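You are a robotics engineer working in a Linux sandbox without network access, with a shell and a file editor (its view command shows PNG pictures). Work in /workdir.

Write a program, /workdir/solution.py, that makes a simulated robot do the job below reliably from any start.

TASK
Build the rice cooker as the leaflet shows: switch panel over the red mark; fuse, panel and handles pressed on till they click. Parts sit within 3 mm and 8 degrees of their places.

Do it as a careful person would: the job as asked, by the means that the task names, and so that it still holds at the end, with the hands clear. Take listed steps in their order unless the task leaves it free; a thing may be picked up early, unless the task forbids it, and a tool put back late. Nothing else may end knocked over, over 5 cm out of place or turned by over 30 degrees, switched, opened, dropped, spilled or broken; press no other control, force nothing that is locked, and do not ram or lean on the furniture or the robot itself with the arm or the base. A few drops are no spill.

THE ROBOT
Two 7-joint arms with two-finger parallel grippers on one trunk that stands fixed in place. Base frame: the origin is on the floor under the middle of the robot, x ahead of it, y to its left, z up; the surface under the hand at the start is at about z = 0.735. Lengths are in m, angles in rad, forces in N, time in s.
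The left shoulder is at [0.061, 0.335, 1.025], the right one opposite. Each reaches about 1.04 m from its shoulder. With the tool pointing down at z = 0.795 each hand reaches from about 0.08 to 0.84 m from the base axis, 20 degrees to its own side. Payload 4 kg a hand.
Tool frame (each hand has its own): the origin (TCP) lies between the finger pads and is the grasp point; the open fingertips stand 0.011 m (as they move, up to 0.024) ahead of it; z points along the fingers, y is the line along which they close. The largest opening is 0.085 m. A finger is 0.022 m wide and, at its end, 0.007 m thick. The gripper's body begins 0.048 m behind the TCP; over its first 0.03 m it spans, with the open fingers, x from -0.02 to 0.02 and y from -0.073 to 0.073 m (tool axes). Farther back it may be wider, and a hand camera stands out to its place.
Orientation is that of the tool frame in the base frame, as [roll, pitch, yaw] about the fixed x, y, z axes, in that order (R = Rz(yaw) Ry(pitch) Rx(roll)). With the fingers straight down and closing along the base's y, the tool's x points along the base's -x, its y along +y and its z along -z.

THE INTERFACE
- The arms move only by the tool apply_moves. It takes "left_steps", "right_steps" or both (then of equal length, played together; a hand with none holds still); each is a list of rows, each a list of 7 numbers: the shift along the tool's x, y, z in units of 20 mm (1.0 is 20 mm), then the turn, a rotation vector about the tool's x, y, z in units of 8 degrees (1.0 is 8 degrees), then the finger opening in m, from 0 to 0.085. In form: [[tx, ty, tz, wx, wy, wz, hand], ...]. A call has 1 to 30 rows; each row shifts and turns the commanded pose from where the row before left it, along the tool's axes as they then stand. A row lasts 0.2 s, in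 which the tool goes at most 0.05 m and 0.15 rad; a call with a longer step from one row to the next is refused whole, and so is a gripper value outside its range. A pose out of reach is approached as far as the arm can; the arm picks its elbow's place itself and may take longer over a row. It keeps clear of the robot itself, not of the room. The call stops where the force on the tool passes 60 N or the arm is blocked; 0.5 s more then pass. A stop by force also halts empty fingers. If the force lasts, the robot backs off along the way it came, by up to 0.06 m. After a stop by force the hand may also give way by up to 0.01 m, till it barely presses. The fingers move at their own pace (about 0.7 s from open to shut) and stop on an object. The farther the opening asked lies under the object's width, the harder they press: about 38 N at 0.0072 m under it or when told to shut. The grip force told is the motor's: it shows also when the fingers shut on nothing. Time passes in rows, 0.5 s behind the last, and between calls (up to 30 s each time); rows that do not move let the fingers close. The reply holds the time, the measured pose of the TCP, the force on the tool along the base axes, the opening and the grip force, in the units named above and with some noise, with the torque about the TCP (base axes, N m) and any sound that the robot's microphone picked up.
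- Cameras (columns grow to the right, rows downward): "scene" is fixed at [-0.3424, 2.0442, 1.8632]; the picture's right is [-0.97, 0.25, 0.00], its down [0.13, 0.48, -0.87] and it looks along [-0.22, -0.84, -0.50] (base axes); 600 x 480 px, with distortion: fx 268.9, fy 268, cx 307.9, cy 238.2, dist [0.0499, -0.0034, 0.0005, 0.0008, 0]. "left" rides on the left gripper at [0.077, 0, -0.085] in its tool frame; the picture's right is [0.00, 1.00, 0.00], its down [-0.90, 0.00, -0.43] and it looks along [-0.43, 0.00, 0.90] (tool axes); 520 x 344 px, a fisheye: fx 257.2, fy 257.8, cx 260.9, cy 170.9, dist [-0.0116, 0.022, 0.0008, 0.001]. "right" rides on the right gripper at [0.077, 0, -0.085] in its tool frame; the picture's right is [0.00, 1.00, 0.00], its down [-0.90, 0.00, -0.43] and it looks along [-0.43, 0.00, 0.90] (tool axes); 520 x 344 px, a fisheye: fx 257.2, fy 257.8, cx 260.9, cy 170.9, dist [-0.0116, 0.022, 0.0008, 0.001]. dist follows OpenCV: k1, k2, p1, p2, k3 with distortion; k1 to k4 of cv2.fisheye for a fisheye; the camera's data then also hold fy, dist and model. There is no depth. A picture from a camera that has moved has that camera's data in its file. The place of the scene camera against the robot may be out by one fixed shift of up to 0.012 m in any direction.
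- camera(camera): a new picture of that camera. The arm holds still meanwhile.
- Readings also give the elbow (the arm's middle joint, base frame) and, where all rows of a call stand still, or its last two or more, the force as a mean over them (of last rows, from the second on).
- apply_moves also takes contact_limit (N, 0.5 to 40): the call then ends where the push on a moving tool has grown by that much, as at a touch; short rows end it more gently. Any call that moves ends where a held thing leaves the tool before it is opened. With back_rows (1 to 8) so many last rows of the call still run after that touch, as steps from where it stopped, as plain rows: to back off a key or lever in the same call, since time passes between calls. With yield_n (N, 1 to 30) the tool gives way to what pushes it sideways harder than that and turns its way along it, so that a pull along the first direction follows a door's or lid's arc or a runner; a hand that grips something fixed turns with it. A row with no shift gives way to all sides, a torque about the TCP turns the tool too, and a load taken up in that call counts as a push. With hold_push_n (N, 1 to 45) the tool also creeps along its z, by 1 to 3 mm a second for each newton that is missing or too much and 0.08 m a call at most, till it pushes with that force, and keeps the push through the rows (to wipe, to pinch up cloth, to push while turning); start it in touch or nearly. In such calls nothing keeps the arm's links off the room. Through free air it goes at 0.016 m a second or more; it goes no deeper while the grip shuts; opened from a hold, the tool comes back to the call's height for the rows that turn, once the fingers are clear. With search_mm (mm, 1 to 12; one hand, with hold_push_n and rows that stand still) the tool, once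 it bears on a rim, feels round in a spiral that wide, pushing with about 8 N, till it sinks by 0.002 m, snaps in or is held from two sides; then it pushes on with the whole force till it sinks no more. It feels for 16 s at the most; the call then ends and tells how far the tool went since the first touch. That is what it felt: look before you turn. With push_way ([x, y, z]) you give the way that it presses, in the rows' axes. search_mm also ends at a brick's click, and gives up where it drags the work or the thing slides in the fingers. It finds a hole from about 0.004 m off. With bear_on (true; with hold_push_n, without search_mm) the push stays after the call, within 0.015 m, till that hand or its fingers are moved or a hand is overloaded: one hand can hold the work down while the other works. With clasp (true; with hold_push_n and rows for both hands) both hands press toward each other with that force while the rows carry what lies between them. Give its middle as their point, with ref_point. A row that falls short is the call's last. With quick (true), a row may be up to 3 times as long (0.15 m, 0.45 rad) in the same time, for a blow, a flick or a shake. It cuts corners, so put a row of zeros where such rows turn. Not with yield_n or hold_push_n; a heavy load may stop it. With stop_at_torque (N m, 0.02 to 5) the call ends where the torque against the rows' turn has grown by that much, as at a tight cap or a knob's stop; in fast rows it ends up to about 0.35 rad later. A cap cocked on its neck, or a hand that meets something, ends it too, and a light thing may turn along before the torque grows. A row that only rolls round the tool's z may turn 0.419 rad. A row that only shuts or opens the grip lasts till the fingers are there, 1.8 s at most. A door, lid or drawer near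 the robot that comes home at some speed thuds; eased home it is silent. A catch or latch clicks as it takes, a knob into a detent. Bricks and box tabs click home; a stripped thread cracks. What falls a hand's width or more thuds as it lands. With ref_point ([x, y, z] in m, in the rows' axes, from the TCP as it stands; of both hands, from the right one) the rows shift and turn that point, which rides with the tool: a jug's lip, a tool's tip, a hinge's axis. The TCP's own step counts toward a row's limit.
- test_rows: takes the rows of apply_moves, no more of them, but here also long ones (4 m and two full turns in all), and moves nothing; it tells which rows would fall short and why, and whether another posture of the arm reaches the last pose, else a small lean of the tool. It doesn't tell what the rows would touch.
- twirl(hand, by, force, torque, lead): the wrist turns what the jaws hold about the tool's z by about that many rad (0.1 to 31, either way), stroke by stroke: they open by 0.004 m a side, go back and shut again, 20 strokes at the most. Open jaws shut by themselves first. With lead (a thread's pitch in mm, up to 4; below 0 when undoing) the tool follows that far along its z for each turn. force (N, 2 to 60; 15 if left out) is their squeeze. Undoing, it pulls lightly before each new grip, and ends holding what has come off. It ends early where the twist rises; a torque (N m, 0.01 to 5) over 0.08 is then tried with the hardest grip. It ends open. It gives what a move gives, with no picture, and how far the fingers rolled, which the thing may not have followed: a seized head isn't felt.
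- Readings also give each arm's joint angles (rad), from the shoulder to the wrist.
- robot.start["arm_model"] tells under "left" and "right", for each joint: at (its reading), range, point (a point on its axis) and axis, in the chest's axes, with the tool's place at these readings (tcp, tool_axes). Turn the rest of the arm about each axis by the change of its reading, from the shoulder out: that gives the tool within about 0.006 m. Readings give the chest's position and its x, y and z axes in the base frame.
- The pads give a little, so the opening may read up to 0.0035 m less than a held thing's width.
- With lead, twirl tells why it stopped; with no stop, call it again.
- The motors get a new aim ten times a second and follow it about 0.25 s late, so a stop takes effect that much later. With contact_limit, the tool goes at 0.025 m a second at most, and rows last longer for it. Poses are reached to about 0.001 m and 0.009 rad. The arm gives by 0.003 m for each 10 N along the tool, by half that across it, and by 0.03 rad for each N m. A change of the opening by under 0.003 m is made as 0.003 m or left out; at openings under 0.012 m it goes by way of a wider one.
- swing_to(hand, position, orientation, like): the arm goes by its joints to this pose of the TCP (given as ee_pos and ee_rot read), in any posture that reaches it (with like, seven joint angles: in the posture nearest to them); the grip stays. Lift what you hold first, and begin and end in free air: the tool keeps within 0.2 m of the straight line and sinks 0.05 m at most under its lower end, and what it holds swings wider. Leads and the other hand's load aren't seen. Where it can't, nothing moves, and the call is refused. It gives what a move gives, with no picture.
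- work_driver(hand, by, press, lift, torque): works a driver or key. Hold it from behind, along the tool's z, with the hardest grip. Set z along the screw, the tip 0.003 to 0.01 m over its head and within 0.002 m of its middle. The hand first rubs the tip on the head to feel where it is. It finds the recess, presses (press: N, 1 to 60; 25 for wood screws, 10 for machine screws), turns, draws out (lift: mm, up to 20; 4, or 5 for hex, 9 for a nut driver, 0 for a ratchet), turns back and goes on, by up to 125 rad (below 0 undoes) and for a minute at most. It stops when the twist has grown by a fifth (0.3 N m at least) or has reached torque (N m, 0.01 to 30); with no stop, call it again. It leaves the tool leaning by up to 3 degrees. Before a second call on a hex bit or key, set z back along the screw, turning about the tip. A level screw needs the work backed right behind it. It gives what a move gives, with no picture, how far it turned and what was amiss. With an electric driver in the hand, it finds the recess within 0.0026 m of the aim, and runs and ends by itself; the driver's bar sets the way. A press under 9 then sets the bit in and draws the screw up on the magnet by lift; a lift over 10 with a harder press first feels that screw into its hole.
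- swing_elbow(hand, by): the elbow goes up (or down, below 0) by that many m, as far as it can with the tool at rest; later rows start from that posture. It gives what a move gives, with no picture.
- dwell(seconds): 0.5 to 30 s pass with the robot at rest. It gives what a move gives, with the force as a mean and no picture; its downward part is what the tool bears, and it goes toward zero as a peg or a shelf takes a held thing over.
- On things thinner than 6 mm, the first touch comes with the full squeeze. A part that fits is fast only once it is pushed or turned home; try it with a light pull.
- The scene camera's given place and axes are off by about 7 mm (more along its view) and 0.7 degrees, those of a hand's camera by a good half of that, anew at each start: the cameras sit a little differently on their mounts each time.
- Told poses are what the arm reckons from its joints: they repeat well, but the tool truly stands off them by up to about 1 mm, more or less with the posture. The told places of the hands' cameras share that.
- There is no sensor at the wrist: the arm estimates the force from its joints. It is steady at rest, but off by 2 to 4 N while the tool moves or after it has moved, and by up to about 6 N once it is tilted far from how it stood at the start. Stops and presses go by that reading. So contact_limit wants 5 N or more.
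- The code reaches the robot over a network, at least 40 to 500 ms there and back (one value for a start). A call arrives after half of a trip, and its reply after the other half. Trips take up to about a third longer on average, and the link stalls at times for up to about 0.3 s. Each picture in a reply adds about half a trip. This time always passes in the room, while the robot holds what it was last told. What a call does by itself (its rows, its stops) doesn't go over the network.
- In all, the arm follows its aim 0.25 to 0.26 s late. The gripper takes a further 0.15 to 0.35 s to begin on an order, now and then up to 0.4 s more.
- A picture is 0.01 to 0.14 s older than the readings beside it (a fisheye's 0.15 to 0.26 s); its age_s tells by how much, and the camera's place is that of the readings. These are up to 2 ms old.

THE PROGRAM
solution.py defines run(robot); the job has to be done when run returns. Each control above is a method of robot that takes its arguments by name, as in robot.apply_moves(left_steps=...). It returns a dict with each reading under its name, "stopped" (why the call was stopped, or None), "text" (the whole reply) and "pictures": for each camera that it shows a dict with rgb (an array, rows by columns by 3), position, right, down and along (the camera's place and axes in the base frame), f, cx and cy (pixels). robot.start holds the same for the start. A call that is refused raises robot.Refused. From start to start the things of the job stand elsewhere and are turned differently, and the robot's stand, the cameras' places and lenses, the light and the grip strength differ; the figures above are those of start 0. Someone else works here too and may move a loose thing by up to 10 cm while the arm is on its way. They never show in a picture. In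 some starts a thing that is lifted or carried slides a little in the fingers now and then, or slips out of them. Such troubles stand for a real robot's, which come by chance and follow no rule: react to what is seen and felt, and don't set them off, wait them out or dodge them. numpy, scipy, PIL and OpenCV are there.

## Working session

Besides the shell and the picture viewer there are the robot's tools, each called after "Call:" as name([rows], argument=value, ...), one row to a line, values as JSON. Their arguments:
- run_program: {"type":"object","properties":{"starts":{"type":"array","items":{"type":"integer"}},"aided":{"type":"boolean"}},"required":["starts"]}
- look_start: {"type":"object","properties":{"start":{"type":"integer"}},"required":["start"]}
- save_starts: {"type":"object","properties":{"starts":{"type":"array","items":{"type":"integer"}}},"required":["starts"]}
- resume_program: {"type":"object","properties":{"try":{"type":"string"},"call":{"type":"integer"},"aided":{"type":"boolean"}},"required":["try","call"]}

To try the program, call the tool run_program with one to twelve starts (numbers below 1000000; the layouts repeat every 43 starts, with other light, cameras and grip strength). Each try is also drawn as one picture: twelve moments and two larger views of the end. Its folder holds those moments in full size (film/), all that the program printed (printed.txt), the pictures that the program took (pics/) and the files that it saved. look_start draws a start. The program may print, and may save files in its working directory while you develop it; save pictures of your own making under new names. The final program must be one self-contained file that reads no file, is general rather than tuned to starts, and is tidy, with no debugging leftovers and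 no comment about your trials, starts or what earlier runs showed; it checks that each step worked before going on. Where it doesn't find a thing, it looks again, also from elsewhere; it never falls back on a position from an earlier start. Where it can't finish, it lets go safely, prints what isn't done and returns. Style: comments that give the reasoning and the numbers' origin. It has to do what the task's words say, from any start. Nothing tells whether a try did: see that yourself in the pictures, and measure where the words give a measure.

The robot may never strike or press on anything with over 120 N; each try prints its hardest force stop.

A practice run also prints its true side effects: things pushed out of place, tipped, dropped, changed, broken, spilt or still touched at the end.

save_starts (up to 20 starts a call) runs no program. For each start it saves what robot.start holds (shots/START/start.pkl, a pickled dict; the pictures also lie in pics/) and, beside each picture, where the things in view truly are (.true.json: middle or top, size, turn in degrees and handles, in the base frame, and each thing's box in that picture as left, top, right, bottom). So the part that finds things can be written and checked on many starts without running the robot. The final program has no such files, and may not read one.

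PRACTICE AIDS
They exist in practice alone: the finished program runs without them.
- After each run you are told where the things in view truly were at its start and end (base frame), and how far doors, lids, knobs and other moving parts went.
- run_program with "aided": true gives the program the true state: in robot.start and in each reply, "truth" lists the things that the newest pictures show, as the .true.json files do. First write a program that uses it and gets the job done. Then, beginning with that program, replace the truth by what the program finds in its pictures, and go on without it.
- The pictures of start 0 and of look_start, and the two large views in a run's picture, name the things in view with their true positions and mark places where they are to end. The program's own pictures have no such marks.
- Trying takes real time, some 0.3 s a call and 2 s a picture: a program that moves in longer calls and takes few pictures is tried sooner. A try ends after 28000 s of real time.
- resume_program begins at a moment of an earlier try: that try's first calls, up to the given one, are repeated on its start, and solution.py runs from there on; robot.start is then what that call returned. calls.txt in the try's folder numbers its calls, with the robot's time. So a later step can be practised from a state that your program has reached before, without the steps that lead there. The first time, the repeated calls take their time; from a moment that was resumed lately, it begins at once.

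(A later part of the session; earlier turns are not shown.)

```bash
cd /workdir && cat src/p5_job.py
```

```text
# ---------------------------------------------------------------- the job

class Step:
    """A part's seat in the frame of its host, from how far above it is lined up, and how far it
    has to slide down by itself because the fingers cannot follow (all in mm)."""

    def __init__(self, kind, host, x=0, y=0, z=0, degrees=0, hover=28, drop=0, clicks=False):
        self.kind, self.host, self.clicks = kind, host, clicks
        self.seat = frame(np.array([x, y, z]) * MM, turn(degrees * DEG * Z))
        self.hover, self.drop = hover * MM, drop * MM


# The order of the leaflet.
STEPS = [
    *[Step(POST, BASE, *pin, 8) for pin in PIN_CIRCLE],
    Step(FUSE, BASE, *SOCKET, 8, clicks=True),
    Step(LEVER, BASE, z=8, hover=32),
    Step(SPRING, BASE, z=16),
    Step(PLATE, BASE, z=19.7),
    Step(SENSOR, BASE, z=28, drop=5),
    SHELL_STEP := Step(SHELL, BASE, z=16, hover=40),
    *[Step(HANDLE, SHELL, side * SIDE_BLADE, 0, SIDE_LEDGE + 2.3, 90, clicks=True) for side in (1, -1)],
    Step(PANEL, SHELL, 0, -FRONT_BLADE, FRONT_LEDGE + 2, hover=32, clicks=True),
    Step(POT, SHELL, z=23, hover=90, drop=6),
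    Step(LID, SHELL, z=105, hover=45),
]

# Where the right hand looks from (x and y from the mat's middle in mm, heading in degrees);
# the left hand does so in mirror image. Every part shows in three or more pictures of a round.
LOOKOUTS = [[(-140, -195, 90), (10, 5, 90), (-70, -45, 180), (10, -175, 270)],
            [(-200, -100, 140), (-40, -230, 170), (70, -90, 225), (-150, -20, 250)]]
GIVE = 0.9 * MM                               # of the pads, while they press a part on something
SIDEWAYS = 1 * MM                             # what arm, pads and shell give together for a newton
HOME = 4.2 * MM     # the arm backs off a touch by up to 3 mm; the shallowest seat is 6 mm deep
# Where a part is tried if it stays on the rim of its seat: along the tool's x and y, nearest
# first, in three rounds. The seats have 0.5 mm of play or more, so a grid of 0.9 mm finds them.
GRID = sorted((0.9 * MM * np.array([x, y]) for x in range(-3, 4) for y in range(-2, 3)
               if x * x + 2 * y * y < 10), key=np.linalg.norm)
TRIALS = [GRID[:1], GRID[:9], GRID[9:]]
# The task allows 3 mm. The errors of plate, shell, pot and lid add up, so each gets a quarter.
SEATED, CENTRED = 2.6 * MM, 0.75 * MM
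NEAR = 9 * MM                                 # a part that is nearer to its seat may be in it
HOST_DOUBT = np.r_[2 * MM, 2 * MM, 0, 0, 0, 1 * DEG]      # of the pose of the base or the shell
TRIES = 7                                     # for each step


def nearest_seat(thing, step, host):
    """Of the poses in which the thing sits right, the one nearest to its own; in the host's frame."""
    return min((step.seat @ alike for alike in step.kind.alike),
               key=lambda seat: apart(host.pose @ seat, thing.pose)[1])


class Job:
    """Both hands, what they know of the bench, and the work on it."""

    def __init__(self, robot):
        self.left, self.right = self.hands = [Hand(robot, side) for side in ("left", "right")]
        self.bench = Bench(self.hands)
        self.planner, self.around = Planner(self.bench), self.bench.around
        self.rounds = 0                                   # of pictures of the whole bench
        self.handled = set()                              # the kinds that a hand has had hold of

    def all(self, kind):
        return [thing for thing in self.bench.things if thing.kind is kind]

    def the(self, kind):
        if not self.all(kind):
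            raise Trouble(f"the {kind.name} is not in sight")
        return self.all(kind)[0]

    def steps_left(self):
        return [step for step in STEPS if not any(thing.step is step for thing in self.bench.things)]

    # ------------------------------------------------------------ getting about

    def travel(self, hand, goal, feeling=False):
        """The hand never stands just where the plan had it, so the margins may have to shrink.
        Near a joint's limit the robot can still help itself with its elbow."""
        for spare, berth in ((SPARE, WIDE_BERTH), (0.05, 12 * MM), (-0.3, 6 * MM)):
            way = self.bench.way(hand, hand.aim, hand.angles, goal, max(hand.asked, hand.opening),
                                 hand.load, hand.hold, spare, berth)
            if way:
                break
            hand.lift_elbow(20 * MM)
        else:
            raise Trouble(f"the {hand.side} hand has no clear way")
        for leg in way[0]:
            hand.play(leg, feeling)

    def park(self, hand):
        if apart(hand.aim, self.bench.home(hand))[0] > 10 * MM:
            self.travel(hand, self.bench.home(hand))

    def use(self, hand):
        """Only one hand is over the work at a time."""
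        self.park(self.left if hand is self.right else self.right)

    def approach(self, hand, goal, opening):
        """Bring an empty hand down to the goal, after a look from above, and take a picture.
        It feels its way down, since someone may have put something there unseen."""
        self.use(hand)
        hand.asked = opening
        self.travel(hand, hand.chain.drawn_in(raised(goal, max(BENCH_Z + OVER_ALL - goal[2, 3], 0))))
        self.check_loose_things(hand.look())
        self.travel(hand, goal, feeling=True)
        hand.ease_to(goal)
        return hand.look()

    # ------------------------------------------------------------ looking over the bench

    def find_bench(self):
        """The blue mat tells where the work lies; the hands rise until they see enough of it."""
        for _ in range(3):
            mat = find_mat([hand.shot for hand in self.hands])
            if mat is not None:
                return self.bench.furnish(mat)
            for hand in self.hands:
                hand.ease_to(hand.chain.drawn_in(raised(hand.aim, 60 * MM)))
                hand.look()
        raise Trouble("the work mat is not in sight")

    def look_around(self):
        shots = []
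        for hand, side in ((self.right, 1), (self.left, -1)):
            self.use(hand)
            hand.asked = OPEN
            for x, y, heading in LOOKOUTS[self.rounds % len(LOOKOUTS)]:
                hand.lift_elbow()
                self.travel(hand, hand.chain.drawn_in(self.bench.above(x, side * y, 240, side * heading)))
                shots.append(hand.look())
        self.rounds += 1
        return shots

    def take_stock(self):
        """Look over the whole bench: forget what is no longer in its place, find what is missing.
        While something stays missing, more pictures are taken from elsewhere."""
        bench = self.bench
        if not bench.furniture:
            self.find_bench()
        shots = [hand.look() if self.rounds else hand.shot for hand in self.hands]
        for enough in (CERTAIN, CONVINCING):
            shots += self.look_around()
            if not bench.things:
                pads = [find_pads(hand.eye, shots) for hand in self.hands]
                for kind in LARGE:
                    bench.things += candidates(kind, 1, bench.corners, BENCH_Z, shots, self.around(None))
                calibrate(bench.things, shots, bench.furniture, pads)
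                mat = find_mat(shots)
                bench.furnish(bench.mat if mat is None else mat)
            bench.things = [thing for thing in bench.things if self.still_there(thing, shots)]
            for kind in COUNTS:
                if len(self.all(kind)) < COUNTS[kind]:
                    self.search(kind, shots, enough)
            if len(bench.things) == sum(COUNTS.values()):
                return

    def still_there(self, thing, shots):
        """What is built so far stays in the model. Its outermost part tells where it stands."""
        shots, others = nearest(shots, thing, 5), self.around(thing)
        if not (thing.host or any(other.host is thing for other in others)):
            fit = settle(thing, shots, others, 3 * MM, 3 * DEG)
            print("   still", thing.kind.name, np.round(fit, 2))  #dev
            return fit.share > CERTAIN
        if thing.kind is (SHELL if any(shell.host for shell in self.all(SHELL)) else BASE):
            before, swings = thing.pose, np.arange(-18, 19, 3) * DEG
            # A knock shifts it by a little; someone else may move it by up to 100 mm.
            for shifts in (np.linspace(-36, 36, 41) * MM, np.linspace(-108, 108, 81) * MM):
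                fit = refit(thing, shots, others, HOST_DOUBT, {0: shifts, 1: shifts, 5: swings})
                if fit.share > CONVINCING:
                    break
            note("still", thing, fit, before, shots[0])  #dev
            if thing.host:                                # it has taken the base along
                after, thing.pose = thing.pose, before
                thing.host.pose = after @ inverse(before) @ thing.host.pose
        return True

    def landings(self, kind, shots):
        """Where a part may have come to lie if it was dropped over the work."""
        step, others = self.steps_left()[0], self.around(None)
        for other in others:
            corners = [other.middle[:2] - 0.1, other.middle[:2] + 0.1]
            if kind in LARGE and kind is step.kind and other.kind is step.host:
                yield from candidates(kind, 2, corners, (other.pose @ step.seat)[2, 3], shots, [])
            elif kind not in LARGE and other.kind in FLOORS:
                floor = other.pose[2, 3] + FLOORS[other.kind]
                yield from candidates(kind, 2, corners, floor, shots, others)

    def search(self, kind, shots, enough):
        """Find the missing parts of this kind: those that fit best, if they fit well enough."""
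        others, step, dropped = self.around(None), self.steps_left()[0], kind in self.handled
        # A few more candidates are fitted than parts are missing, and yet more at a second look.
        count = COUNTS[kind] - len(self.all(kind)) + (1 if kind in LARGE else 7 if self.rounds > 1 else 2)
        found = list(candidates(kind, count, self.bench.corners, BENCH_Z, shots, others))
        found += self.landings(kind, shots) if dropped else []
        seated = [Thing(kind, host.pose @ step.seat) for host in self.all(step.host)
                  if dropped and kind is step.kind]
        shares = {thing: fit_found(thing, shots, others, dropped) for thing in found + seated}
        print("  search", kind.name, [(round(float(shares[t]), 2), *np.round(t.middle / MM).astype(int).tolist(), round(np.arccos(np.clip(t.pose[2, 2], -1, 1)) / DEG)) for t in sorted(shares, key=shares.get)[:-5:-1]]) if self.rounds > 1 else 0  #dev
        for thing in sorted(shares, key=shares.get, reverse=True):
            # What lies in or on the work overlaps it in the model, so it needs the better proof.
            if any(collide(thing, other) for other in self.bench.things):
                proven = ((thing in seated or kind in LARGE) and shares[thing] > CERTAIN
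                          and has_colour(thing, shots, others)
                          and not only_look_alike(thing, shots, others))
            else:
                proven = shares[thing] > (CERTAIN if thing in seated else enough)
            if proven and len(self.all(kind)) < COUNTS[kind]:
                self.bench.things.append(thing)
                found_note(thing, shares[thing])  #dev

    def check_loose_things(self, shot):
        """Someone may have moved a part into the hand's way; it is then missing from its place."""
        seen = []  #dev
        for thing in self.bench.things:
            # Only what is near enough and in plain sight can be judged from one picture.
            near = np.linalg.norm(thing.middle - shot.place) < 0.25 + 2 * thing.kind.reach
            in_sight = shot.shows(carry(thing.pose, thing.kind.core), self.around(thing)).mean()
            if not thing.host and near and in_sight > (0.4 if thing.kind in LARGE else 0.9):
                with supposing(thing, thing.pose):
                    fit = refine([thing], [shot], self.around(thing), ON_BENCH / 2)
                seen.append(f"{thing.kind.name.split()[-1]} {fit.share:.2f}/{fit.count}")  #dev
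                if fit.count > 30 and fit.share < CONVINCING / 2:
                    raise Trouble(f"the {thing.kind.name} is not where it was")
        print("  check", ", ".join(x for x in seen if float(x.split()[1][:4]) < 0.6), f"({len(seen)})")  #dev

    # ------------------------------------------------------------ looking closely

    def look_at(self, thing, normal):
        """A picture of a small thing's face with this normal, as close and as square as can be;
        or None. The hand stands beside the line of sight."""
        points = carry(thing.pose, thing.kind.skin)
        points = points[points @ normal > (points @ normal).max() - 2 * MM]
        views = [(unit(np.r_[polar(1, bearing), slope]), bearing * DEG, distance * MM + thing.kind.reach)
                 for bearing in range(0, 360, 20) for slope in (0.85, 1.4)
                 for distance in (115, 145, 180, 230)]
        hands = sorted(self.hands, key=lambda hand: np.linalg.norm(hand.aim[:3, 3] - thing.middle))
        for out, bearing, distance in sorted(views, key=lambda view: -view[0] @ normal / view[2]):
            for hand, twist, lean in itertools.product(hands, (45, -45, 85, -85), (15, 0)):
                axes = tool_axes(bearing + twist * DEG, lean * DEG * unit(np.cross(Z, out)))
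                tool = frame(thing.middle + distance * out - axes @ CAMERA, axes)
                if (out @ normal > 0.45 and hand.chain.leeway(tool) > 0
                        and hand.imagine(tool).shows(points, self.around(thing)).mean() > 0.95
                        and self.bench.gap(hand, [tool], hand_balls(OPEN)) > 10 * MM
                        and self.bench.way(hand, hand.aim, hand.angles, tool, OPEN)):
                    return self.approach(hand, tool, OPEN)
        return None

    def look_down(self, thing, heading):
        """A picture from above with all of a large thing's rim in it; or None."""
        for hand, aside in itertools.product((self.right, self.left), (0, 30, -30, 60, -60)):
            axes = tool_axes((heading + aside) * DEG)
            tool = frame(carry(thing.pose, thing.kind.high * Z) + axes @ (-20 * MM, 0, -90 * MM), axes)
            if hand.chain.leeway(tool) > 0 and self.bench.way(hand, hand.aim, hand.angles, tool, OPEN):
                return self.approach(hand, tool, OPEN)
        return None

    def read_faces(self, thing):
        """Look at a block from the sides that may bear its marks until it is clear how it lies.
        If it stays unclear, the likelier pose stands."""
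        normals = [side * thing.pose[:3, :3] @ mark.normal for mark in thing.kind.marks for side in (1, -1)]
        sightings = []
        for normal in sorted(normals, key=lambda normal: (abs(normal[2]) > 0.5, normal[0])):
            shot = None if thing.faces_known else self.look_at(thing, normal)
            if shot:
< truncated lines 267-375 >
...) @ hand.aim)
        if self.bench.gap(hand, [hand.aim], hand_balls(OPEN), thing) > 5 * MM:
            hand.grip(OPEN)

    def lower(self, hand, goal):
        """Lower the load slowly, so that the parts' chamfers have time to guide it.
        Returns how far it stays above the goal."""
        height = (goal @ inverse(hand.hold))[2, 3]
        hand.sink_to(height - GIVE, 1.1 * MM)
        print("  lower", round((hand.pose[2, 3] - height) / MM, 1), bool(hand.stopped))  #dev
        return hand.pose[2, 3] - height

    def set_down(self, hand, goal):
        thing = hand.load
        self.travel(hand, raised(goal @ inverse(hand.hold), HOVER))
        hand.play([hand.aim] * 2)
        self.refit_load(hand, hand.look())
        hand.ease_to(raised(goal @ inverse(hand.hold), 14 * MM))
        self.lower(hand, goal)
        self.let_go(hand)
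        thing.pose = goal
        self.locate(thing, hand.look())

    def shift(self, move):
        """Carry a part to another place on the bench."""
        tell(move, False)  #dev
        self.take(move)
        self.set_down(move.hand, move.goal)

    def push_clear(self, thing):
        """Push a part that no grip gets at into the open. It turns on the way, so it has to be
        looked for afterwards."""
        hand, poses = self.planner.push(thing) or (None, None)
        if hand:
            print("  push clear", hand.side, np.round(poses[0][:3, 3] / MM), np.round(poses[-1][:3, 3] / MM), np.round(heading_and_lean(poses[0])[1] / DEG))  #dev
            self.approach(hand, poses[0] @ frame(-BACK * Z), 0)
            with suppress(Trouble):
                hand.ease_to(poses[0])
                hand.play(poses, feeling=True)
            hand.ease_to(hand.aim @ frame(-BACK * Z))

    def insert(self, hand, step, host, seat):
        """Line the load up over its seat and lower it until it is home. The chamfers are too
        blunt to guide a gripped part, so where it stays on the rim it is lifted and tried aside."""
        def over_seat(height):
            return raised(host.pose @ seat @ inverse(hand.hold), step.drop + height)

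        # The panel comes down 3 mm from the shell: if it had swung, its foot would catch the rim.
        if step.kind is PANEL:
            self.travel(hand, hand.chain.drawn_in(over_seat(SHELL.high[2] + WIDE_BERTH)))
            hand.play([hand.aim] * 2)
            self.refit_load(hand, hand.look())
        self.travel(hand, over_seat(step.hover))
        hand.clicked = False
        for trials in TRIALS:
            hand.ease_to(over_seat(step.hover))
            shot = hand.look()
            self.refit_load(hand, shot)
            self.refit_host(host, shot)
            slide = 0 if trials is TRIALS[0] else self.slide(hand, shot)
            height = step.hover - 4 * MM
            for trial in trials:
                hand.ease_to(frame(hand.aim[:3, :2] @ trial * (1, 1, 0)) @ over_seat(height))
                left = self.lower(hand, raised(host.pose @ seat, step.drop))
                if left < HOME + slide or hand.clicked:
                    print("  trial", np.round(trial / MM, 1)) if trials is not TRIALS[0] else 0  #dev
                    return
                height = left + 3 * MM
                hand.ease_to(raised(hand.aim, 3 * MM), 3 * MM)
            hand.ease_to(raised(hand.aim, 7 * MM), 3 * MM)
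        raise Trouble(f"the {step.kind.name} does not go into its seat")

    def press_home(self, hand, host):
        """Press ever harder until it clicks; such catches take up to 30 N. The ledges overhang the
        base, so there the push leans inward by 0.3 of its force, or the cooker would tip."""
        start, inward = hand.aim, unit((host.middle - hand.load.middle) * (1, 1, 0)) * (host.kind is SHELL)
        for force in (14, 18, 22, 27, 32, 38):
            if not hand.clicked:
                hand.push(force, frame(0.3 * force * SIDEWAYS * inward) @ start)
                print("  push", force, hand.clicked)  #dev
        hand.push(TOUCH, start)
        if not hand.clicked:
            raise Trouble(f"the {hand.load.kind.name} does not click")

    def seat(self, move, step, host):
        """Carry a part to its seat. Returns whether it is done; pot and lid still need centring."""
        tell(move, True)  #dev
        thing, hand = move.thing, move.hand
        seat = inverse(host.pose) @ raised(move.goal, -step.drop)
        if host.kind is SHELL:                            # once in the hand, the part hides its seat
            above = raised(move.goal @ move.grip.pose, HOVER)
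            self.refit_host(host, self.approach(hand, above, move.grip.opening))
        self.take(move)
        self.insert(hand, step, host, seat)
        if step.clicks:
            self.press_home(hand, host)
        self.let_go(hand)
        thing.pose = host.pose @ seat
        if step.clicks:
            return True
        return self.sits(thing, host, seat, hand.look()) and step.kind not in (POT, LID)

    def shove(self, thing, way, length):
        """Push a seated thing this far with the side of the shut fingers, if a hand gets there.
        On the far side of the work it may have to lean, fingertips outward, to reach."""
        def start():
            # Leaning over the knob, the fingers meet its upper edge first.
            early = (thing.kind.high[2] - height) * np.tan(lean) if radius < 0 else 0
            axes = tool_axes(heading, lean * np.sign(radius) * np.cross(way, Z))
            tip = thing.pose[:3, 3] + (radius - PAD - early - run_up) * way + height * Z
            return frame(tip - tip_ahead(0) * axes[:, 2], axes)

        (radius, height), run_up, along = SHOVES[thing.kind], 6 * MM, np.arctan2(way[1], way[0])
        for lean, heading, hand in itertools.product((0, 8 * DEG, 16 * DEG), (along, along + np.pi),
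                                                     (self.right, self.left)):
            if self.planner.visit(hand, hand.aim, hand.angles, start(), HOVER, 0) is not None:
                shot = self.approach(hand, raised(start(), HOVER), 0)
                with suppress(Trouble):                   # a tipped shell fits badly from so near
                    self.refit_host(thing, shot)
                hand.ease_to(raised(start(), HOVER))
                hand.sink_to(start()[2, 3], 3 * MM)
                if not hand.stopped:
                    hand.ease_to(frame((run_up + length) * way) @ start(), 1.5 * MM)
                    hand.ease_to(start())
                hand.ease_to(raised(start(), HOVER))
                print("  shove", hand.side, round(lean / DEG))  #dev
                return True
        return False

    def offset(self, thing, guide):
        """The level way from the thing's axis to the guide's. It is taken from two opposite
        sides, so that the errors of the camera and of the model's heights cancel."""
        ways = []
        for heading in (90, -90):
            shot = self.look_down(thing, heading)
            if shot:
                self.refit_host(thing, shot)
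                self.refit_host(guide, shot, [Thing(brim, other.pose) for kind, brim in BRIMS.items()
                                              for other in self.all(kind)])
                ways.append((guide.pose - thing.pose)[:3, 3] * (1, 1, 0))
        if not ways:
            raise Trouble(f"the {thing.kind.name} cannot be seen from above")
        print("  centre", thing.kind.name, *np.round(np.array(ways)[:, :2] / MM, 1), np.round(np.mean(ways, axis=0)[:2] / MM, 1))  #dev
        return np.mean(ways, axis=0)

    def centre(self, thing, guide, allowed=CENTRED):
        """Push a thing that has play in its seat onto the guide's axis. Returns how far it stays off."""
        off, lost = self.offset(thing, guide), 0.5 * MM   # so much of a push goes into the arm's give
        for _ in range(6):
            way, length = unit(off), np.linalg.norm(off)
            if length < allowed or not self.shove(thing, way, length + lost):
                break
            off = self.offset(thing, guide)
            lost = np.clip(lost + 0.6 * off @ way, -MM, 2.5 * MM)
        return np.linalg.norm(off)

    # ------------------------------------------------------------ the steps

    def turn_base(self):
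        """With the red mark on the far side, the panel's seat is out of reach. The base is then
        lifted by its middle pin and turned, by as little as will do."""
        def handy(pose):
            # The base may yet slide by some millimetres while the parts go in.
            with supposing(shell, frame(8 * MM * X) @ pose @ SHELL_STEP.seat):
                return all(self.planner.within_reach(Thing(step.kind, shell.pose), shell.pose @ step.seat,
                                                     step.kind.release)
                           for step in STEPS if step.host is SHELL and step.clicks)

        base, shell = self.the(BASE), self.the(SHELL)
        poses = (base.pose @ spin(angle * DEG) for angle in sorted(range(-160, 181, 20), key=abs))
        with self.bench.without(self.bench.besides(shell)):
            goal = next(filter(handy, poses), base.pose)
        move = apart(goal, base.pose)[1] > DEG and next(self.planner.moves(base, [goal]), None)
        if move:
            self.shift(move)

    def make_way_for_shell(self, seat):
        """The shell in its seat may bar the way to a handle or the panel: fetch those forward now."""
        for thing in self.all(HANDLE) + self.all(PANEL):
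            self.read_faces(thing)
            for _ in range(3):
                with supposing(self.the(SHELL), seat):
                    if self.planner.liftable(thing, ROOMY):
                        break
                move = (next(self.planner.set_downs(thing, levelled(thing.pose)), None)
                        or self.planner.clearing(thing, lambda: self.planner.liftable(thing)))
                if move:
                    self.shift(move)

    def mount(self, step):
        """Do one step of the leaflet, with the nearest part of its kind."""
        host = self.the(step.host)
        if step.kind is POST:
            self.turn_base()
        if step.kind is SHELL:
            self.make_way_for_shell(host.pose @ step.seat)
        loose = [thing for thing in self.all(step.kind) if not thing.host]
        if not loose:
            raise Trouble(f"the {step.kind.name} is not in sight")
        seat = host.pose @ step.seat
        thing = min(loose, key=lambda thing: apart(thing.pose, seat)[0])
        if step.host is SHELL and step.kind is not LID and apart(thing.pose, seat)[0] > NEAR:
            # Pressing may have tipped the shell onto the base's lip; a push toward the middle
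            # drops it back. The last and finest look is taken before the pot hides the plate.
            snapshot(self, step)  #dev
            self.centre(host, self.the(PLATE), CENTRED if step.kind is POT else SEATED)
        for _ in range(8):
            snapshot(self, step)  #dev
            if self.advance(thing, step, host):
                thing.host, thing.step = host, step
                thing.pose = host.pose @ nearest_seat(thing, step, host)
                return
        raise Trouble(f"the {thing.kind.name} cannot be brought into position")

    def advance(self, thing, step, host):
        """Do the next thing that brings a part to its seat. Returns whether it is there."""
        for hand in self.hands:
            hand.lift_elbow()
        self.read_faces(thing)
        seat = nearest_seat(thing, step, host)
        off, twist = apart(thing.pose, host.pose @ seat)
        if off < NEAR and twist < 8 * DEG and abs(thing.pose[2, 2]) > np.cos(3 * DEG) and not step.clicks:
            if step.kind in (POT, LID):
                return self.centre(thing, host) < SEATED
            # A second opinion, from elsewhere.
            shot = self.look_down(thing, 90) if step.kind in LARGE else self.look_at(thing, Z)
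            if shot and self.sits(thing, host, seat, shot):
                return True
        seats = [raised(host.pose @ step.seat @ alike, step.drop) for alike in step.kind.alike]
        move = self.planner.next_move(thing, seats, step.hover)
        if move is None:
            self.push_clear(thing)
            raise Trouble(f"no grip could bring the {thing.kind.name} to its seat")
        if any(move.goal is seat for seat in seats):
            return self.seat(move, step, host)
        self.shift(move)
        return False

    def stand_clear(self, hand):
        """After a mishap: put back what the hand still holds, let go, and rise straight up."""
        thing, shut_on_something = hand.load, hand.opening > hand.asked + 2.5 * MM
        if thing and shut_on_something:
            put, hand.width = hand.origin @ inverse(hand.hold), hand.opening
            self.travel(hand, raised(put, HOVER))
            hand.sink_to(put[2, 3] - 3 * MM, 2 * MM)
            self.let_go(hand)
            thing.pose = hand.origin
        elif thing:
            self.bench.things.remove(thing)
            hand.load = None
        elif shut_on_something:
            hand.grip(hand.opening + 6 * MM)
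        if hand.aim[2, 3] < BENCH_Z + OVER_ALL:
            hand.ease_to(hand.chain.drawn_in(raised(hand.aim, HOVER)))

    def build(self, mishaps):
        """Work through the leaflet. After a mishap the bench is looked over anew."""
        troubles, sure = Counter(), bool(self.bench.things)
        while self.steps_left() and troubles[self.steps_left()[0]] < TRIES:
            step = self.steps_left()[0]
            try:
                if not sure:
                    for hand in self.hands:
                        self.stand_clear(hand)
                    self.take_stock()
                    sure = True
                else:
                    self.mount(step)
                    # The shell overhangs the base and hides what it comes down on.
                    sure = SHELL_STEP not in self.steps_left()[:1]
            except mishaps as mishap:
                print(f"{mishap}; looking again")
                troubles[step] += 1
                sure = False

    def withdraw(self, mishaps):
        """Leave the work with empty hands, well clear of it."""
        for hand in self.hands:
            with suppress(*mishaps):
                self.stand_clear(hand)
            if hand.load:                                 # no way back: set it down right here
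                with suppress(*mishaps):
                    hand.sink_to(BENCH_Z, 2 * MM)
                    self.let_go(hand)
        for hand in sorted(self.hands, key=lambda hand: -hand.aim[2, 3]) if self.bench.furniture else []:
            with suppress(*mishaps):
                self.park(hand)


def run(robot):
    job, mishaps = Job(robot), (Trouble, robot.Refused)
    job.build(mishaps)
    job.withdraw(mishaps)
    left = [step.kind.name for step in job.steps_left()]
    print("Not mounted: " + ", ".join(left) if left else "The rice cooker is built.")
```

```bash
cd /workdir && sed -n 265,378p src/p5_job.py
```

```text
            shot = None if thing.faces_known else self.look_at(thing, normal)
            if shot:
                self.locate(thing, shot)
                sightings.append((shot, thing.middle))
                thing.faces_known = read_faces(thing, sightings, self.around(thing)) > 0.5
                print("  faces", thing.faces_known, faces_truth(thing))  #dev

    def locate(self, thing, shot):
        """Fit a loose thing to a close picture."""
        before, others = thing.pose, self.around(thing)
        fit = settle(thing, [shot], others, 8 * MM, 8 * DEG)
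        if apart(thing.pose, before)[0] > 5 * MM:         # the best fit may lie farther on
            fit = settle(thing, [shot], others, 12 * MM, 20 * DEG)
        note("loose", thing, fit, before, shot)  #dev
        if fit.count < PLENTY / 2:                        # a neighbour hides it
            thing.pose = before
        elif not borne_out(thing, fit, [shot], others):
            thing.pose = before
            raise Trouble(f"the {thing.kind.name} is not where it was")

    def refit_host(self, host, shot, screens=()):
        """Fit the part that takes the next one; it slides easily on the mat."""
        before, shifts = host.pose, np.linspace(-12, 12, 21) * MM
        fit = refit(host, [shot], [*self.around(host), *screens], HOST_DOUBT,
                    {0: shifts, 1: shifts, 5: np.linspace(-6, 6, 9) * DEG})
        note("host", host, fit, before, shot)  #dev
        if fit.share < CONVINCING or fit.count < PLENTY / 2:
            host.pose = before
            if fit.count > PLENTY:                        # else the load hides it
                raise Trouble(f"the {host.kind.name} is not where it was")

    def refit_load(self, hand, shot):
        """A large or long load may have swung or slid in its grip. A small one is mostly hidden
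        by the fingers, but they centre it."""
        thing, axes = hand.load, shot.tool[:3, :3]
        before = thing.pose = shot.tool @ hand.hold
        if thing.kind not in LARGE + [PANEL]:
            note("load", thing, refine([thing], [shot], self.around(thing), np.r_[0, 0.7 * MM, 0, 0, 0, 0.7 * DEG], axes, reaches=(3, 2, 1.5)), before, shot, axes)  #dev
            thing.pose = before  #dev
            return
        spans = {2: np.arange(-2, 11) * MM, 4: np.arange(-9, 10, 3) * DEG,
                 5: [0] if thing.kind.round else np.arange(-10, 11, 2) * DEG}
        doubt = np.r_[1.5 * MM, 1 * MM, 1.5 * MM, 2 * DEG, 2 * DEG, 1 * DEG]
        fit = refit(thing, [shot], self.around(thing), doubt, spans, axes)
        if fit.share < CERTAIN:                           # a wide swing about the fingertips
            thing.pose, swings = before, np.arange(-16, 17, 2) * DEG
            fit = refit(thing, [shot], self.around(thing), doubt, {2: spans[2], 3: swings, 4: swings[::2]},
                        axes, carry(shot.tool, tip_ahead(hand.width) * Z))
        note("load", thing, fit, before, shot, axes)  #dev
        if fit.share < CONVINCING or fit.count < PLENTY / 2:
            thing.pose = before
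            if fit.count >= PLENTY / 2:                   # else the fingers hide it
                raise Trouble(f"the {thing.kind.name} is not in the fingers as it was taken")
        hand.hold = inverse(shot.tool) @ thing.pose

    def slide(self, hand, shot):
        """How far the load seems to have slid down between the pads; 1 mm is within the error."""
        thing, held = hand.load, shot.tool @ hand.hold
        with supposing(thing, held):
            sweep(thing, [shot], self.around(thing), {2: np.arange(0, -thing.kind.bite - MM / 2, -MM)})
            print("  slide", round((held[2, 3] - thing.pose[2, 3]) / MM))  #dev
            length = held[2, 3] - thing.pose[2, 3]
        return length if length > 1.5 * MM else 0

    def sits(self, thing, host, seat, shot):
        """Whether the picture shows the thing in its seat. Seen at a slant, a part that has stayed
        too high seems shifted as well. The spring's coils never give a clean outline."""
        self.refit_host(host, shot)
        thing.pose = host.pose @ seat
        doubt = np.r_[2 * MM, 2 * MM, 0, 0, 0, 0 if thing.kind.round else 3 * DEG]
        shifts, swings = np.linspace(-6, 6, 11) * MM, np.linspace(-15, 15, 13) * DEG
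        fit = refit(thing, [shot], self.around(thing), doubt,
                    {0: shifts, 1: shifts, 5: [0] if thing.kind.round else swings})
        note("seat", thing, fit, host.pose @ seat, shot)  #dev
        off, twist = apart(thing.pose, host.pose @ seat)
        if only_look_alike(thing, [shot], self.around(thing)):
            thing.faces_known = False
            return False
        seen = fit.share > (CONVINCING if thing.kind is SPRING else CERTAIN)
        return seen and off < SEATED and twist < 5 * DEG

    # ------------------------------------------------------------ taking and giving

    def take(self, move):
        """Look, grip and lift. The fingers are asked 8 mm too far, which gives their full force."""
        thing, hand, grip = move.thing, move.hand, move.grip
        self.locate(thing, self.approach(hand, raised(thing.pose @ grip.pose, HOVER), grip.opening))
        pick = thing.pose @ grip.pose
        if self.bench.gap(hand, [pick], hand_balls(grip.opening), thing) < -2 * MM:
            raise Trouble(f"the {thing.kind.name} lies too near its neighbour for this grip")
        hand.ease_to(raised(pick, 30 * MM))
        hand.sink_to(pick[2, 3], 3 * MM)
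        if hand.pose[2, 3] > pick[2, 3] + 3.5 * MM:       # nearer, they have only grazed the bench
            raise Trouble(f"the fingers met something over the {thing.kind.name}")
        hand.grip(grip.width - 8 * MM)
        hand.width, hand.origin = grip.width, thing.pose
        if not hand.holds():
            raise Trouble(f"the fingers did not close on the {thing.kind.name}")
        self.handled.add(thing.kind)
        thing.faces_known = not thing.kind.marks          # wherever it ends, they are read anew
        hand.load, hand.hold = thing, inverse(hand.pose) @ raised(thing.pose, GIVE)
        hand.hold[1, 3] -= (hand.hold @ grip.pose)[1, 3]  # the fingers have centred it
        hand.ease_to(raised(pick, 20 * MM), 4 * MM)
        self.refit_load(hand, hand.look())

    def let_go(self, hand):
        """The fingers open just enough, and fully only once they are clear of everything."""
        thing, hand.load = hand.load, None
        hand.grip(hand.opening + thing.kind.release)
        closing = hand.aim[:3, 1]                         # the fingers rise along their pads
        hand.ease_to(frame(HOVER * unit(Z - closing * closing[2])) @ hand.aim)
        if self.bench.gap(hand, [hand.aim], hand_balls(OPEN), thing) > 5 * MM:
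            hand.grip(OPEN)
```

```bash
cd /workdir && cat src/p4_plan.py
```

```text
# ---------------------------------------------------------------- ways through the room

WIDE_BERTH = 18 * MM    # kept from everything on the way over the bench
ELBOW = 52 * MM         # the arm's radius at its middle joint, rounded up
SPARE = 0.2             # rad that a plan leaves each joint short of its limit
OVER_ALL = 140 * MM     # the tool point's height at which the fingers clear the shell by as much


class Bench:
    """All that is known to stand on and around the bench."""

    def __init__(self, hands):
        self.hands, self.furniture, self.things = hands, [], []
        self.mat = self.corners = None                    # the mat's pose, and the area to search

    def furnish(self, mat):
        self.mat, self.corners = mat, mat[:2, 3] + np.array([(-0.38, -0.38), (0.25, 0.46)])
        self.furniture = [Thing(WALL, mat), Thing(NEXT_PLACE, mat), Thing(LEAFLET, mat @ LEAFLET_ON_MAT)]

    def besides(self, *things):
        return [thing for thing in self.things if thing not in things]

    def around(self, thing):
        return self.besides(thing) + self.furniture

    def loose(self, thing):
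        """The other parts that are not built in."""
        return [other for other in self.besides(thing) if not other.host and other.kind is not BASE]

    @contextmanager
    def without(self, things):
        """For planning: these things are gone meanwhile."""
        before, self.things = self.things, self.besides(*things)
        try:
            yield
        finally:
            self.things = before

    def above(self, x, y, z, heading):
        """A pose of the tool over the mat; from its middle in mm, heading in degrees."""
        return self.mat @ frame(np.array([x, y, z]) * MM, tool_axes(heading * DEG))

    def home(self, hand):
        """Where a hand waits while the other one works: aside, but far enough out that the
        upper arm does not stand upright, where the shoulder's joints line up."""
        return self.above(-200, 520, 170, -90) if hand.side == "left" else self.above(-225, -250, 170, 90)

    def gap(self, hand, poses, balls, ignore=None):
        """The least distance (up to 30 mm) of these balls, riding on the tool, from anything."""
        poses = np.array(poses)
        points = (balls[:, :3] @ poses[:, :3, :3].transpose(0, 2, 1) + poses[:, None, :3, 3]).reshape(-1, 3)
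        radii = np.tile(balls[:, 3], len(poses))
        idle = [Thing(IDLE_HAND, frame(self.home(other)[:3, 3]))
                for other in self.hands if other is not hand]
        least = min(30 * MM, (points[:, 2] - radii).min() - BENCH_Z)
        for thing in self.around(ignore) + idle:
            local = carry(inverse(thing.pose), points)
            near = np.maximum(thing.kind.low - local, local - thing.kind.high).max(1) - radii < least
            if near.any():
                # Parts may stand close to the wall, which is drawn 10 mm too near: it needs less berth.
                gap = (thing.distance(points[near]) - radii[near]).min()
                least = min(least, 6 * gap if thing.kind is WALL else gap)
        return least

    def follow(self, hand, angles, poses, spare=SPARE, berth=WIDE_BERTH):
        """The joint angles after these poses, or None if a joint or the wall is in the way."""
        if np.linalg.norm(hand.chain.wrist(np.array(poses)), axis=1).max() > STRETCH + 3 * MM:
            return None
        result = hand.chain.follow(angles, poses, spare)
        if result and self.furniture[0].distance(result[1]).min() > ELBOW + berth:
            return result[0]
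        return None

    def way(self, hand, start, angles, goal, opening, load=None, hold=None, spare=SPARE, berth=WIDE_BERTH):
        """Legs (up, over, down) as low as is safe, and the joint angles at their end; or None."""
        balls = hand_balls(opening)
        if load:
            balls = np.vstack([balls, np.c_[carry(hold, load.kind.skin), np.zeros(len(load.kind.skin))]])

        def clear(first, last, laps, margin):
            return self.gap(hand, [first] + glide(first, last, laps, 12 * MM), balls, load) >= margin

        def over(pose, level):
            """The pose at that level, drawn into reach and away from the wall."""
            pose = hand.chain.drawn_in(raised(pose, max(level - pose[2, 3], 0)))
            room = (self.furniture[0].distance(carry(pose, balls[:, :3])) - balls[:, 3]).min()
            return frame(max(4 * MM - room, 0) * self.mat[:3, 1]) @ pose

        def reached(first, last, laps):
            return [hand.chain.drawn_in(pose) for pose in glide(first, last, laps)]

        # The way up and the way down may come as close to things as their ends do.
        tight = min(0.5 * MM, self.gap(hand, [start, goal], balls, load) - 0.5 * MM)
        # A load is carried low, where a slip does least harm. An empty hand goes over the tallest
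        # part, since someone may have moved it.
        lowest = min(start[2, 3], goal[2, 3]) if load else BENCH_Z + OVER_ALL
        # From under one of the shell's ledges, the way leads aside before it leads up.
        exits = [frame((*polar(30 * MM, bearing), 0)) @ start for bearing in range(0, 360, 30)]
        roofed = load and not clear(start, raised(start, 60 * MM), 0, tight)
        out = max(exits, key=lambda pose: self.gap(hand, [pose], balls, load)) if roofed else start
        if not clear(start, out, 0, tight):
            return None
        for laps in (0, 1, -1):
            if self.follow(hand, angles, reached(start, goal, laps), spare, berth) is None:
                continue
            for level in np.arange(lowest, BENCH_Z + 0.36, 15 * MM):
                first, last = over(out, level), over(goal, level)
                if not (clear(first, last, laps, berth) and clear(out, first, 0, tight)
                        and clear(last, goal, 0, tight)):
                    continue
                legs = [glide(start, out), glide(out, first), reached(first, last, laps), glide(last, goal)]
                legs = [leg for leg, before in zip(legs, (start, out, first, last))
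                        if not np.allclose(leg[-1], before, atol=1e-4)]
                end = self.follow(hand, angles, sum(legs, [start]), spare, berth)
                if end is not None:
                    return legs, end
        return None


# ---------------------------------------------------------------- choosing hand and grip

ROOMY = 1.5             # the crowding of a hand that has 3.5 mm of room
HOVER = 45 * MM         # from this far above its grip the hand looks at a part once more
BACK = 120 * MM         # from this far behind the fingers come in for a push
PATIENCE = 100          # links of a chain of moves that are tried; each takes up to a second or so
Grip = namedtuple("Grip", "pose width opening cost")      # pose: the tool's, in the part's frame
Move = namedtuple("Move", "thing hand grip goal")
TURNED = [np.eye(3), ON_SIDE, ON_SIDE.T, ON_SIDE @ ON_SIDE]       # the rests that a part is turned to


def up_of(pose):
    """Which of its own axes points up."""
    axis = np.abs(pose[2, :3]).argmax()
    return tuple(np.sign(pose[2, axis]) * np.eye(3)[axis] + 0)


def levelled(pose):
    """The axes of a part that leans on something, once it lies flat."""
    up = pose[:3, :3] @ up_of(pose)
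    return turn(unit(np.cross(up, Z)) * np.arccos(min(up[2], 1))) @ pose[:3, :3]


def level_grips(kind, pinch, up):
    """Fingertip places, tool axes and costs for lifting a part and setting it down as it is.
    The hand leans only about the line along which the fingers close, so the pads stay flat."""
    heights, leans = kind.skin @ up, (0, 7, -7, 14, -14, 21, -21, 28, -28)
    for y, lean in itertools.product((pinch.direction, -pinch.direction), leans):
        z = -np.cos(lean * DEG) * up - np.sin(lean * DEG) * np.cross(y, up)
        # The leaning pad's lower corner goes as deep as the bite allows.
        lowest = max(heights.max() - kind.bite, heights.min() + 1.5 * MM)
        depth = heights.max() - lowest - PAD * abs(np.sin(lean * DEG))
        if depth > 2.5 * MM:
            # The pad's middle line crosses the pinch half way down the gripped stretch.
            crossing = pinch.point + (heights.max() - depth / 2 - pinch.point @ up) * up
            yield crossing - z * depth / 2 / (z @ up), y, z, pinch.cost + abs(lean) / 20


def tipping_grips(kind, pinch, up, up_after):
    """The same for a quarter turn: the hand leans by about half of it at either end."""
    for y, lean in itertools.product((pinch.direction, -pinch.direction), (35, 40, 45, 50, 55)):
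        z = -np.cos(lean * DEG) * up - np.sin(lean * DEG) * up_after
        lowest = [max((kind.skin @ axis).max() - 25 * MM, (kind.skin @ axis).min() + 1.5 * MM)
                  + PAD * abs(np.cross(y, z) @ axis) for axis in (up, up_after)]
        yield np.linalg.solve([up, up_after, y], [*lowest, pinch.point @ y]), y, z, 0


@cache
def grips(kind, up, up_after):
    """The grips for lifting a part with one of its axes up and setting it down with the same
    or the next one up."""
    up, up_after, found = np.array(up), np.array(up_after), []
    for pinch in kind.pinches:
        slant = max(abs(pinch.direction @ up), abs(pinch.direction @ up_after))
        if pinch.cost and abs((pinch.point - kind.middle) @ up) > 4.5 * MM:
            continue
        if slant < 0.1 and up @ up_after > 0.5:
            options = level_grips(kind, pinch, up)
        elif slant < 0.1 and up @ up_after > -0.5 and not pinch.cost:
            options = tipping_grips(kind, pinch, up, up_after)
        elif kind is POT and up @ Z > 0.5 < up_after @ Z:
            z = unit(np.cross(pinch.direction, np.cross(pinch.direction, Z)))
            options = [(pinch.point, side * pinch.direction, z, 0) for side in (1, -1)]
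        else:
            continue
        opening = min(pinch.width + kind.spare, OPEN)
        balls = hand_balls(opening)
        for tip, y, z, cost in options:
            pose = frame(tip - tip_ahead(pinch.width) * z, np.array([np.cross(y, z), y, z]).T)
            if (kind.distance(carry(pose, balls[:, :3])) - balls[:, 3]).min() > 1 * MM:
                found.append(Grip(pose, pinch.width, opening, cost))
    return found


@contextmanager
def supposing(thing, pose):
    """For planning: the thing stands at this pose meanwhile."""
    before, thing.pose = thing.pose, pose
    try:
        yield
    finally:
        thing.pose = before


class Planner:
    """Chooses the next move of a part: which hand, which grip, and where to."""

    def __init__(self, bench):
        self.bench, self.patience = bench, PATIENCE

    def crowding(self, hand, thing, pose, opening):
        """The cost of bringing the fingers straight down to this pose: nil with 8 mm of room."""
        balls = hand_balls(opening)
        if self.bench.gap(hand, [pose], balls, thing) < 0.5 * MM:
            return np.inf
        descent = [raised(pose, height * MM) for height in (6, 14, 24, 34, 45, 60, 80)]
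        gap = self.bench.gap(hand, descent, balls, thing)
        return np.inf if gap < 1.5 * MM else max(8 * MM - gap, 0) / (3 * MM)

    def blindness(self, thing, pose, grip):
        """The cost of a grip over which the camera cannot see a small part at this pose."""
        camera = carry(raised(pose @ grip.pose, HOVER), CAMERA)
        line = carry(pose, thing.kind.middle) - camera
        run = min(other.hit(camera, unit(line)[None])[0] for other in self.bench.besides(thing))
        # The last 12 mm may pass through the pin or the blade that takes the part.
        return 3 * (thing.kind not in LARGE and run < np.linalg.norm(line) - 12 * MM)

    def strain(self, hand, poses, hover):
        """The cost of the arm's posture over each of these poses: nil with 40 mm of leeway."""
        leeway = np.minimum(hand.chain.leeway(poses), hand.chain.leeway(raised(poses, hover)))
        return np.where(leeway > 4 * MM, np.maximum(1 - leeway / (40 * MM), 0), np.inf)

    def within_reach(self, thing, pose, spare, crowded=np.inf):
        """Whether a hand gets at the thing at this pose, less crowded than that, with the fingers
        so much wider apart than the thing."""
        return any(self.strain(hand, pose @ grip.pose, HOVER) < np.inf
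                   and self.crowding(hand, thing, pose @ grip.pose, min(grip.width + spare, OPEN)) < crowded
                   for grip in grips(thing.kind, up_of(pose), up_of(pose)) for hand in self.bench.hands)

    def liftable(self, thing, crowded=np.inf):
        return self.within_reach(thing, thing.pose, thing.kind.spare, crowded)

    def placeable(self, thing, seat):
        """Whether a hand gets at the seat, and no loose part lies under it or right beside it."""
        footprint = carry(seat, thing.kind.skin) * (1, 1, 0) + (BENCH_Z + 7 * MM) * Z
        return (all(other.distance(footprint).min() > 12 * MM for other in self.bench.loose(thing))
                and self.within_reach(thing, seat, thing.kind.release))

    def visit(self, hand, start, angles, end, hover, *held):
        """The joint angles after going over this pose, down to it and up again; or None."""
        above = raised(end, hover)
        way = self.bench.way(hand, start, angles, above, *held)
        return way and self.bench.follow(hand, way[1], glide(above, end) + glide(end, above))

    def moves(self, thing, goals, hover=HOVER, extra=0):
        """The moves that bring the thing to one of the goals in one grip: the best for each goal,
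        the cheapest first. Room and joints are checked only for those that come to the top.
        The goals have the same side up; extra is what each costs of itself."""
        options = grips(thing.kind, up_of(thing.pose), up_of(goals[0]))
        if not options:
            return
        picks = thing.pose @ np.array([grip.pose for grip in options])
        puts = np.array(goals)[:, None] @ np.array([grip.pose for grip in options])
        swings = np.array([apart(thing.pose, goal)[1] for goal in goals])
        queue = []
        for side, hand in enumerate(self.bench.hands):
            # Turning the part or the hand costs a little, so that of equal moves the plainest wins.
            costs = ((0.2 * swings + extra)[:, None] + self.strain(hand, puts, hover)
                     + [grip.cost + 0.1 * apart(hand.aim, pick)[1] for grip, pick in zip(options, picks)]
                     + self.strain(hand, picks, HOVER))
            queue += [(costs[goal, grip], False, side, goal, grip)
                      for goal, grip in np.argwhere(costs < np.inf)]
        heapq.heapify(queue)

        @cache
        def pick_crowding(hand, grip):
            return self.crowding(hand, thing, picks[grip], options[grip].opening)

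        @cache
        def lifted(hand, grip):
            return self.visit(hand, hand.aim, hand.angles, picks[grip], HOVER, options[grip].opening)

        done, failures = set(), 0
        while queue and failures < 40:
            cost, checked, side, goal, grip = heapq.heappop(queue)
            hand, put, width = self.bench.hands[side], puts[goal, grip], options[grip].width
            if goal in done or pick_crowding(hand, grip) == np.inf:
                continue
            if not checked:
                cost += (pick_crowding(hand, grip) + self.blindness(thing, thing.pose, options[grip])
                         + self.crowding(hand, thing, put, width + thing.kind.release)
                         + self.blindness(thing, goals[goal], options[grip]))
                if cost < np.inf:
                    heapq.heappush(queue, (cost, True, side, goal, grip))
            elif lifted(hand, grip) is not None:
                angles = self.visit(hand, raised(picks[grip], HOVER), lifted(hand, grip), put, hover,
                                    width, thing, inverse(options[grip].pose))
                home = self.bench.home(hand)
                if angles is not None and self.bench.way(hand, raised(put, hover), angles, home, width):
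                    done.add(goal)
                    yield Move(thing, hand, options[grip], goals[goal])
                else:
                    failures += 1

    def free_spots(self, thing):
        """Places on the bench with room around them, best where both hands reach well."""
        grid = np.array(list(itertools.product(range(-260, 121, 20), range(-280, 301, 20), [10]))) * MM
        places = carry(self.bench.mat, grid)
        # The hands need 70 mm around the base for their work.
        room = np.min([np.linalg.norm((places - other.middle)[:, :2], axis=1) - other.kind.high[0]
                       - (70 * MM if other.kind is BASE and thing.kind in LARGE else 0)
                       if other.kind in LARGE else other.distance(places)
                       for other in self.bench.around(thing)], axis=0)
        room -= thing.kind.high[0] if thing.kind in LARGE else thing.kind.reach
        far = np.max([np.linalg.norm(places - hand.chain.shoulder, axis=1)
                      for hand in self.bench.hands], axis=0)
        worth = np.minimum(room, 70 * MM) - 0.15 * far - 0.1 * np.linalg.norm(places - thing.middle, axis=1)
        spots = []
        for index in np.argsort(-worth):
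            place = places[index, :2]
            if room[index] > 12 * MM and all(np.linalg.norm(place - spot) > 70 * MM for spot in spots):
                spots.append(place)
        return spots[:8]

    def set_downs(self, thing, rest):
        """Moves that lay the thing on a free spot, resting as given; the better spots first."""
        spots, headings = self.free_spots(thing), np.arange(0, 360, 30) * DEG
        goals = [resting(thing.kind, *spot, heading, rest) for spot in spots for heading in headings]
        if goals:
            yield from self.moves(thing, goals, extra=0.7 * np.arange(len(spots)).repeat(len(headings)))

    def chain(self, thing, seats, hover, shifts):
        """The first move of a chain that seats the thing: quarter turns until it is the right way
        up, with so many plain shifts among them, and then the move to the seat. Or None."""
        def turns_left(axes):
            return min(1 - np.dot(up_of(axes), up_of(seat)) for seat in seats)

        start = thing.pose
        self.patience -= 1
        if turns_left(start) == 0 and shifts == 0:
            same_side_up = [seat for seat in seats if up_of(seat) == up_of(start)]
            return next(self.moves(thing, same_side_up, hover), None)
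        options = [(rest, shifts) for rest in TURNED if turns_left(rest) == turns_left(start) - 1]
        if shifts:
            options.insert(0, (levelled(start), shifts - 1))
        for rest, shifts_left in options:
            for move in itertools.islice(self.set_downs(thing, rest), 14):
                if self.patience <= 0:
                    return None
                with supposing(thing, move.goal):
                    if self.chain(thing, seats, hover, shifts_left):
                        return move
        return None

    def clearing(self, thing, has_room):
        """A move that takes a loose part away, so that the thing comes to have room; or None."""
        def has_room_without(others):
            with self.bench.without(others):
                return has_room()

        hindrances = self.bench.loose(thing)
        if not has_room_without(hindrances):
            return None
        for other in list(hindrances):
            rest = [hindrance for hindrance in hindrances if hindrance is not other]
            hindrances = rest if has_room_without(rest) else hindrances
        for other in hindrances:
            for move in itertools.islice(self.set_downs(other, levelled(other.pose)), 40):
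                with supposing(other, move.goal):
                    if has_room_without([hindrance for hindrance in hindrances if hindrance is not other]):
                        return move
        return None

    def push(self, thing):
        """How shut fingers can push a hemmed-in part to where it is easily lifted: a hand and its
        poses along the bench; or None. The fingers' broad sides and the least lean come first."""
        points, middle = carry(thing.pose, thing.kind.skin), thing.middle
        leans = [0 * X] + [np.r_[polar(lean * DEG, toward), 0]
                           for lean in (15, 30, 42) for toward in range(0, 360, 45)]
        for length, bearing in itertools.product((50 * MM, 80 * MM, 110 * MM), range(0, 360, 20)):
            way = np.r_[polar(1, bearing), 0]
            track = np.vstack([points + share * length * way for share in np.arange(1, 11) / 10])
            if min(other.distance(track).min() for other in self.bench.around(thing)) < 0:
                continue
            with supposing(thing, frame(length * way) @ thing.pose):
                if not self.liftable(thing, ROOMY):
                    continue
            behind = middle - (((middle - points) @ way).max() + PAD + 4 * MM) * way
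            for lean, twist, hand in itertools.product(leans, (90, -90, 0, 180), self.bench.hands):
                axes = tool_axes((bearing + twist) * DEG, lean)
                tip = np.r_[behind[:2], BENCH_Z + 3 * MM + PAD * np.sin(np.linalg.norm(lean))]
                first = frame(tip - tip_ahead(0) * axes[:, 2], axes)
                poses = [first] + glide(first, frame((length + 8 * MM) * way) @ first, pace=10 * MM)
                # The fingers come and go along their own length, which takes them under a ledge.
                swept = np.array([[pose @ frame(-share * BACK * Z) for share in np.linspace(0, 1, 9)]
                                  for pose in poses])
                if (hand.chain.leeway(swept).min() > 4 * MM
                        and self.bench.gap(hand, swept[0], hand_balls(0)) > MM
                        and self.bench.gap(hand, np.vstack(swept), hand_balls(0), thing) > MM
                        and self.visit(hand, hand.aim, hand.angles, swept[0, -1], MM, 0) is not None):
                    return hand, poses
        return None

    def next_move(self, thing, seats, hover):
        """Room is made first: at the seat, and where the thing lies."""
        for has_room in (lambda: self.placeable(thing, seats[0]), lambda: self.liftable(thing)):
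            if not has_room():
                return self.clearing(thing, has_room)
        for shifts in range(3):
            self.patience = PATIENCE
            move = self.chain(thing, seats, hover, shifts)
            if move:
                return move
        return self.clearing(thing, lambda: self.liftable(thing, ROOMY))
```

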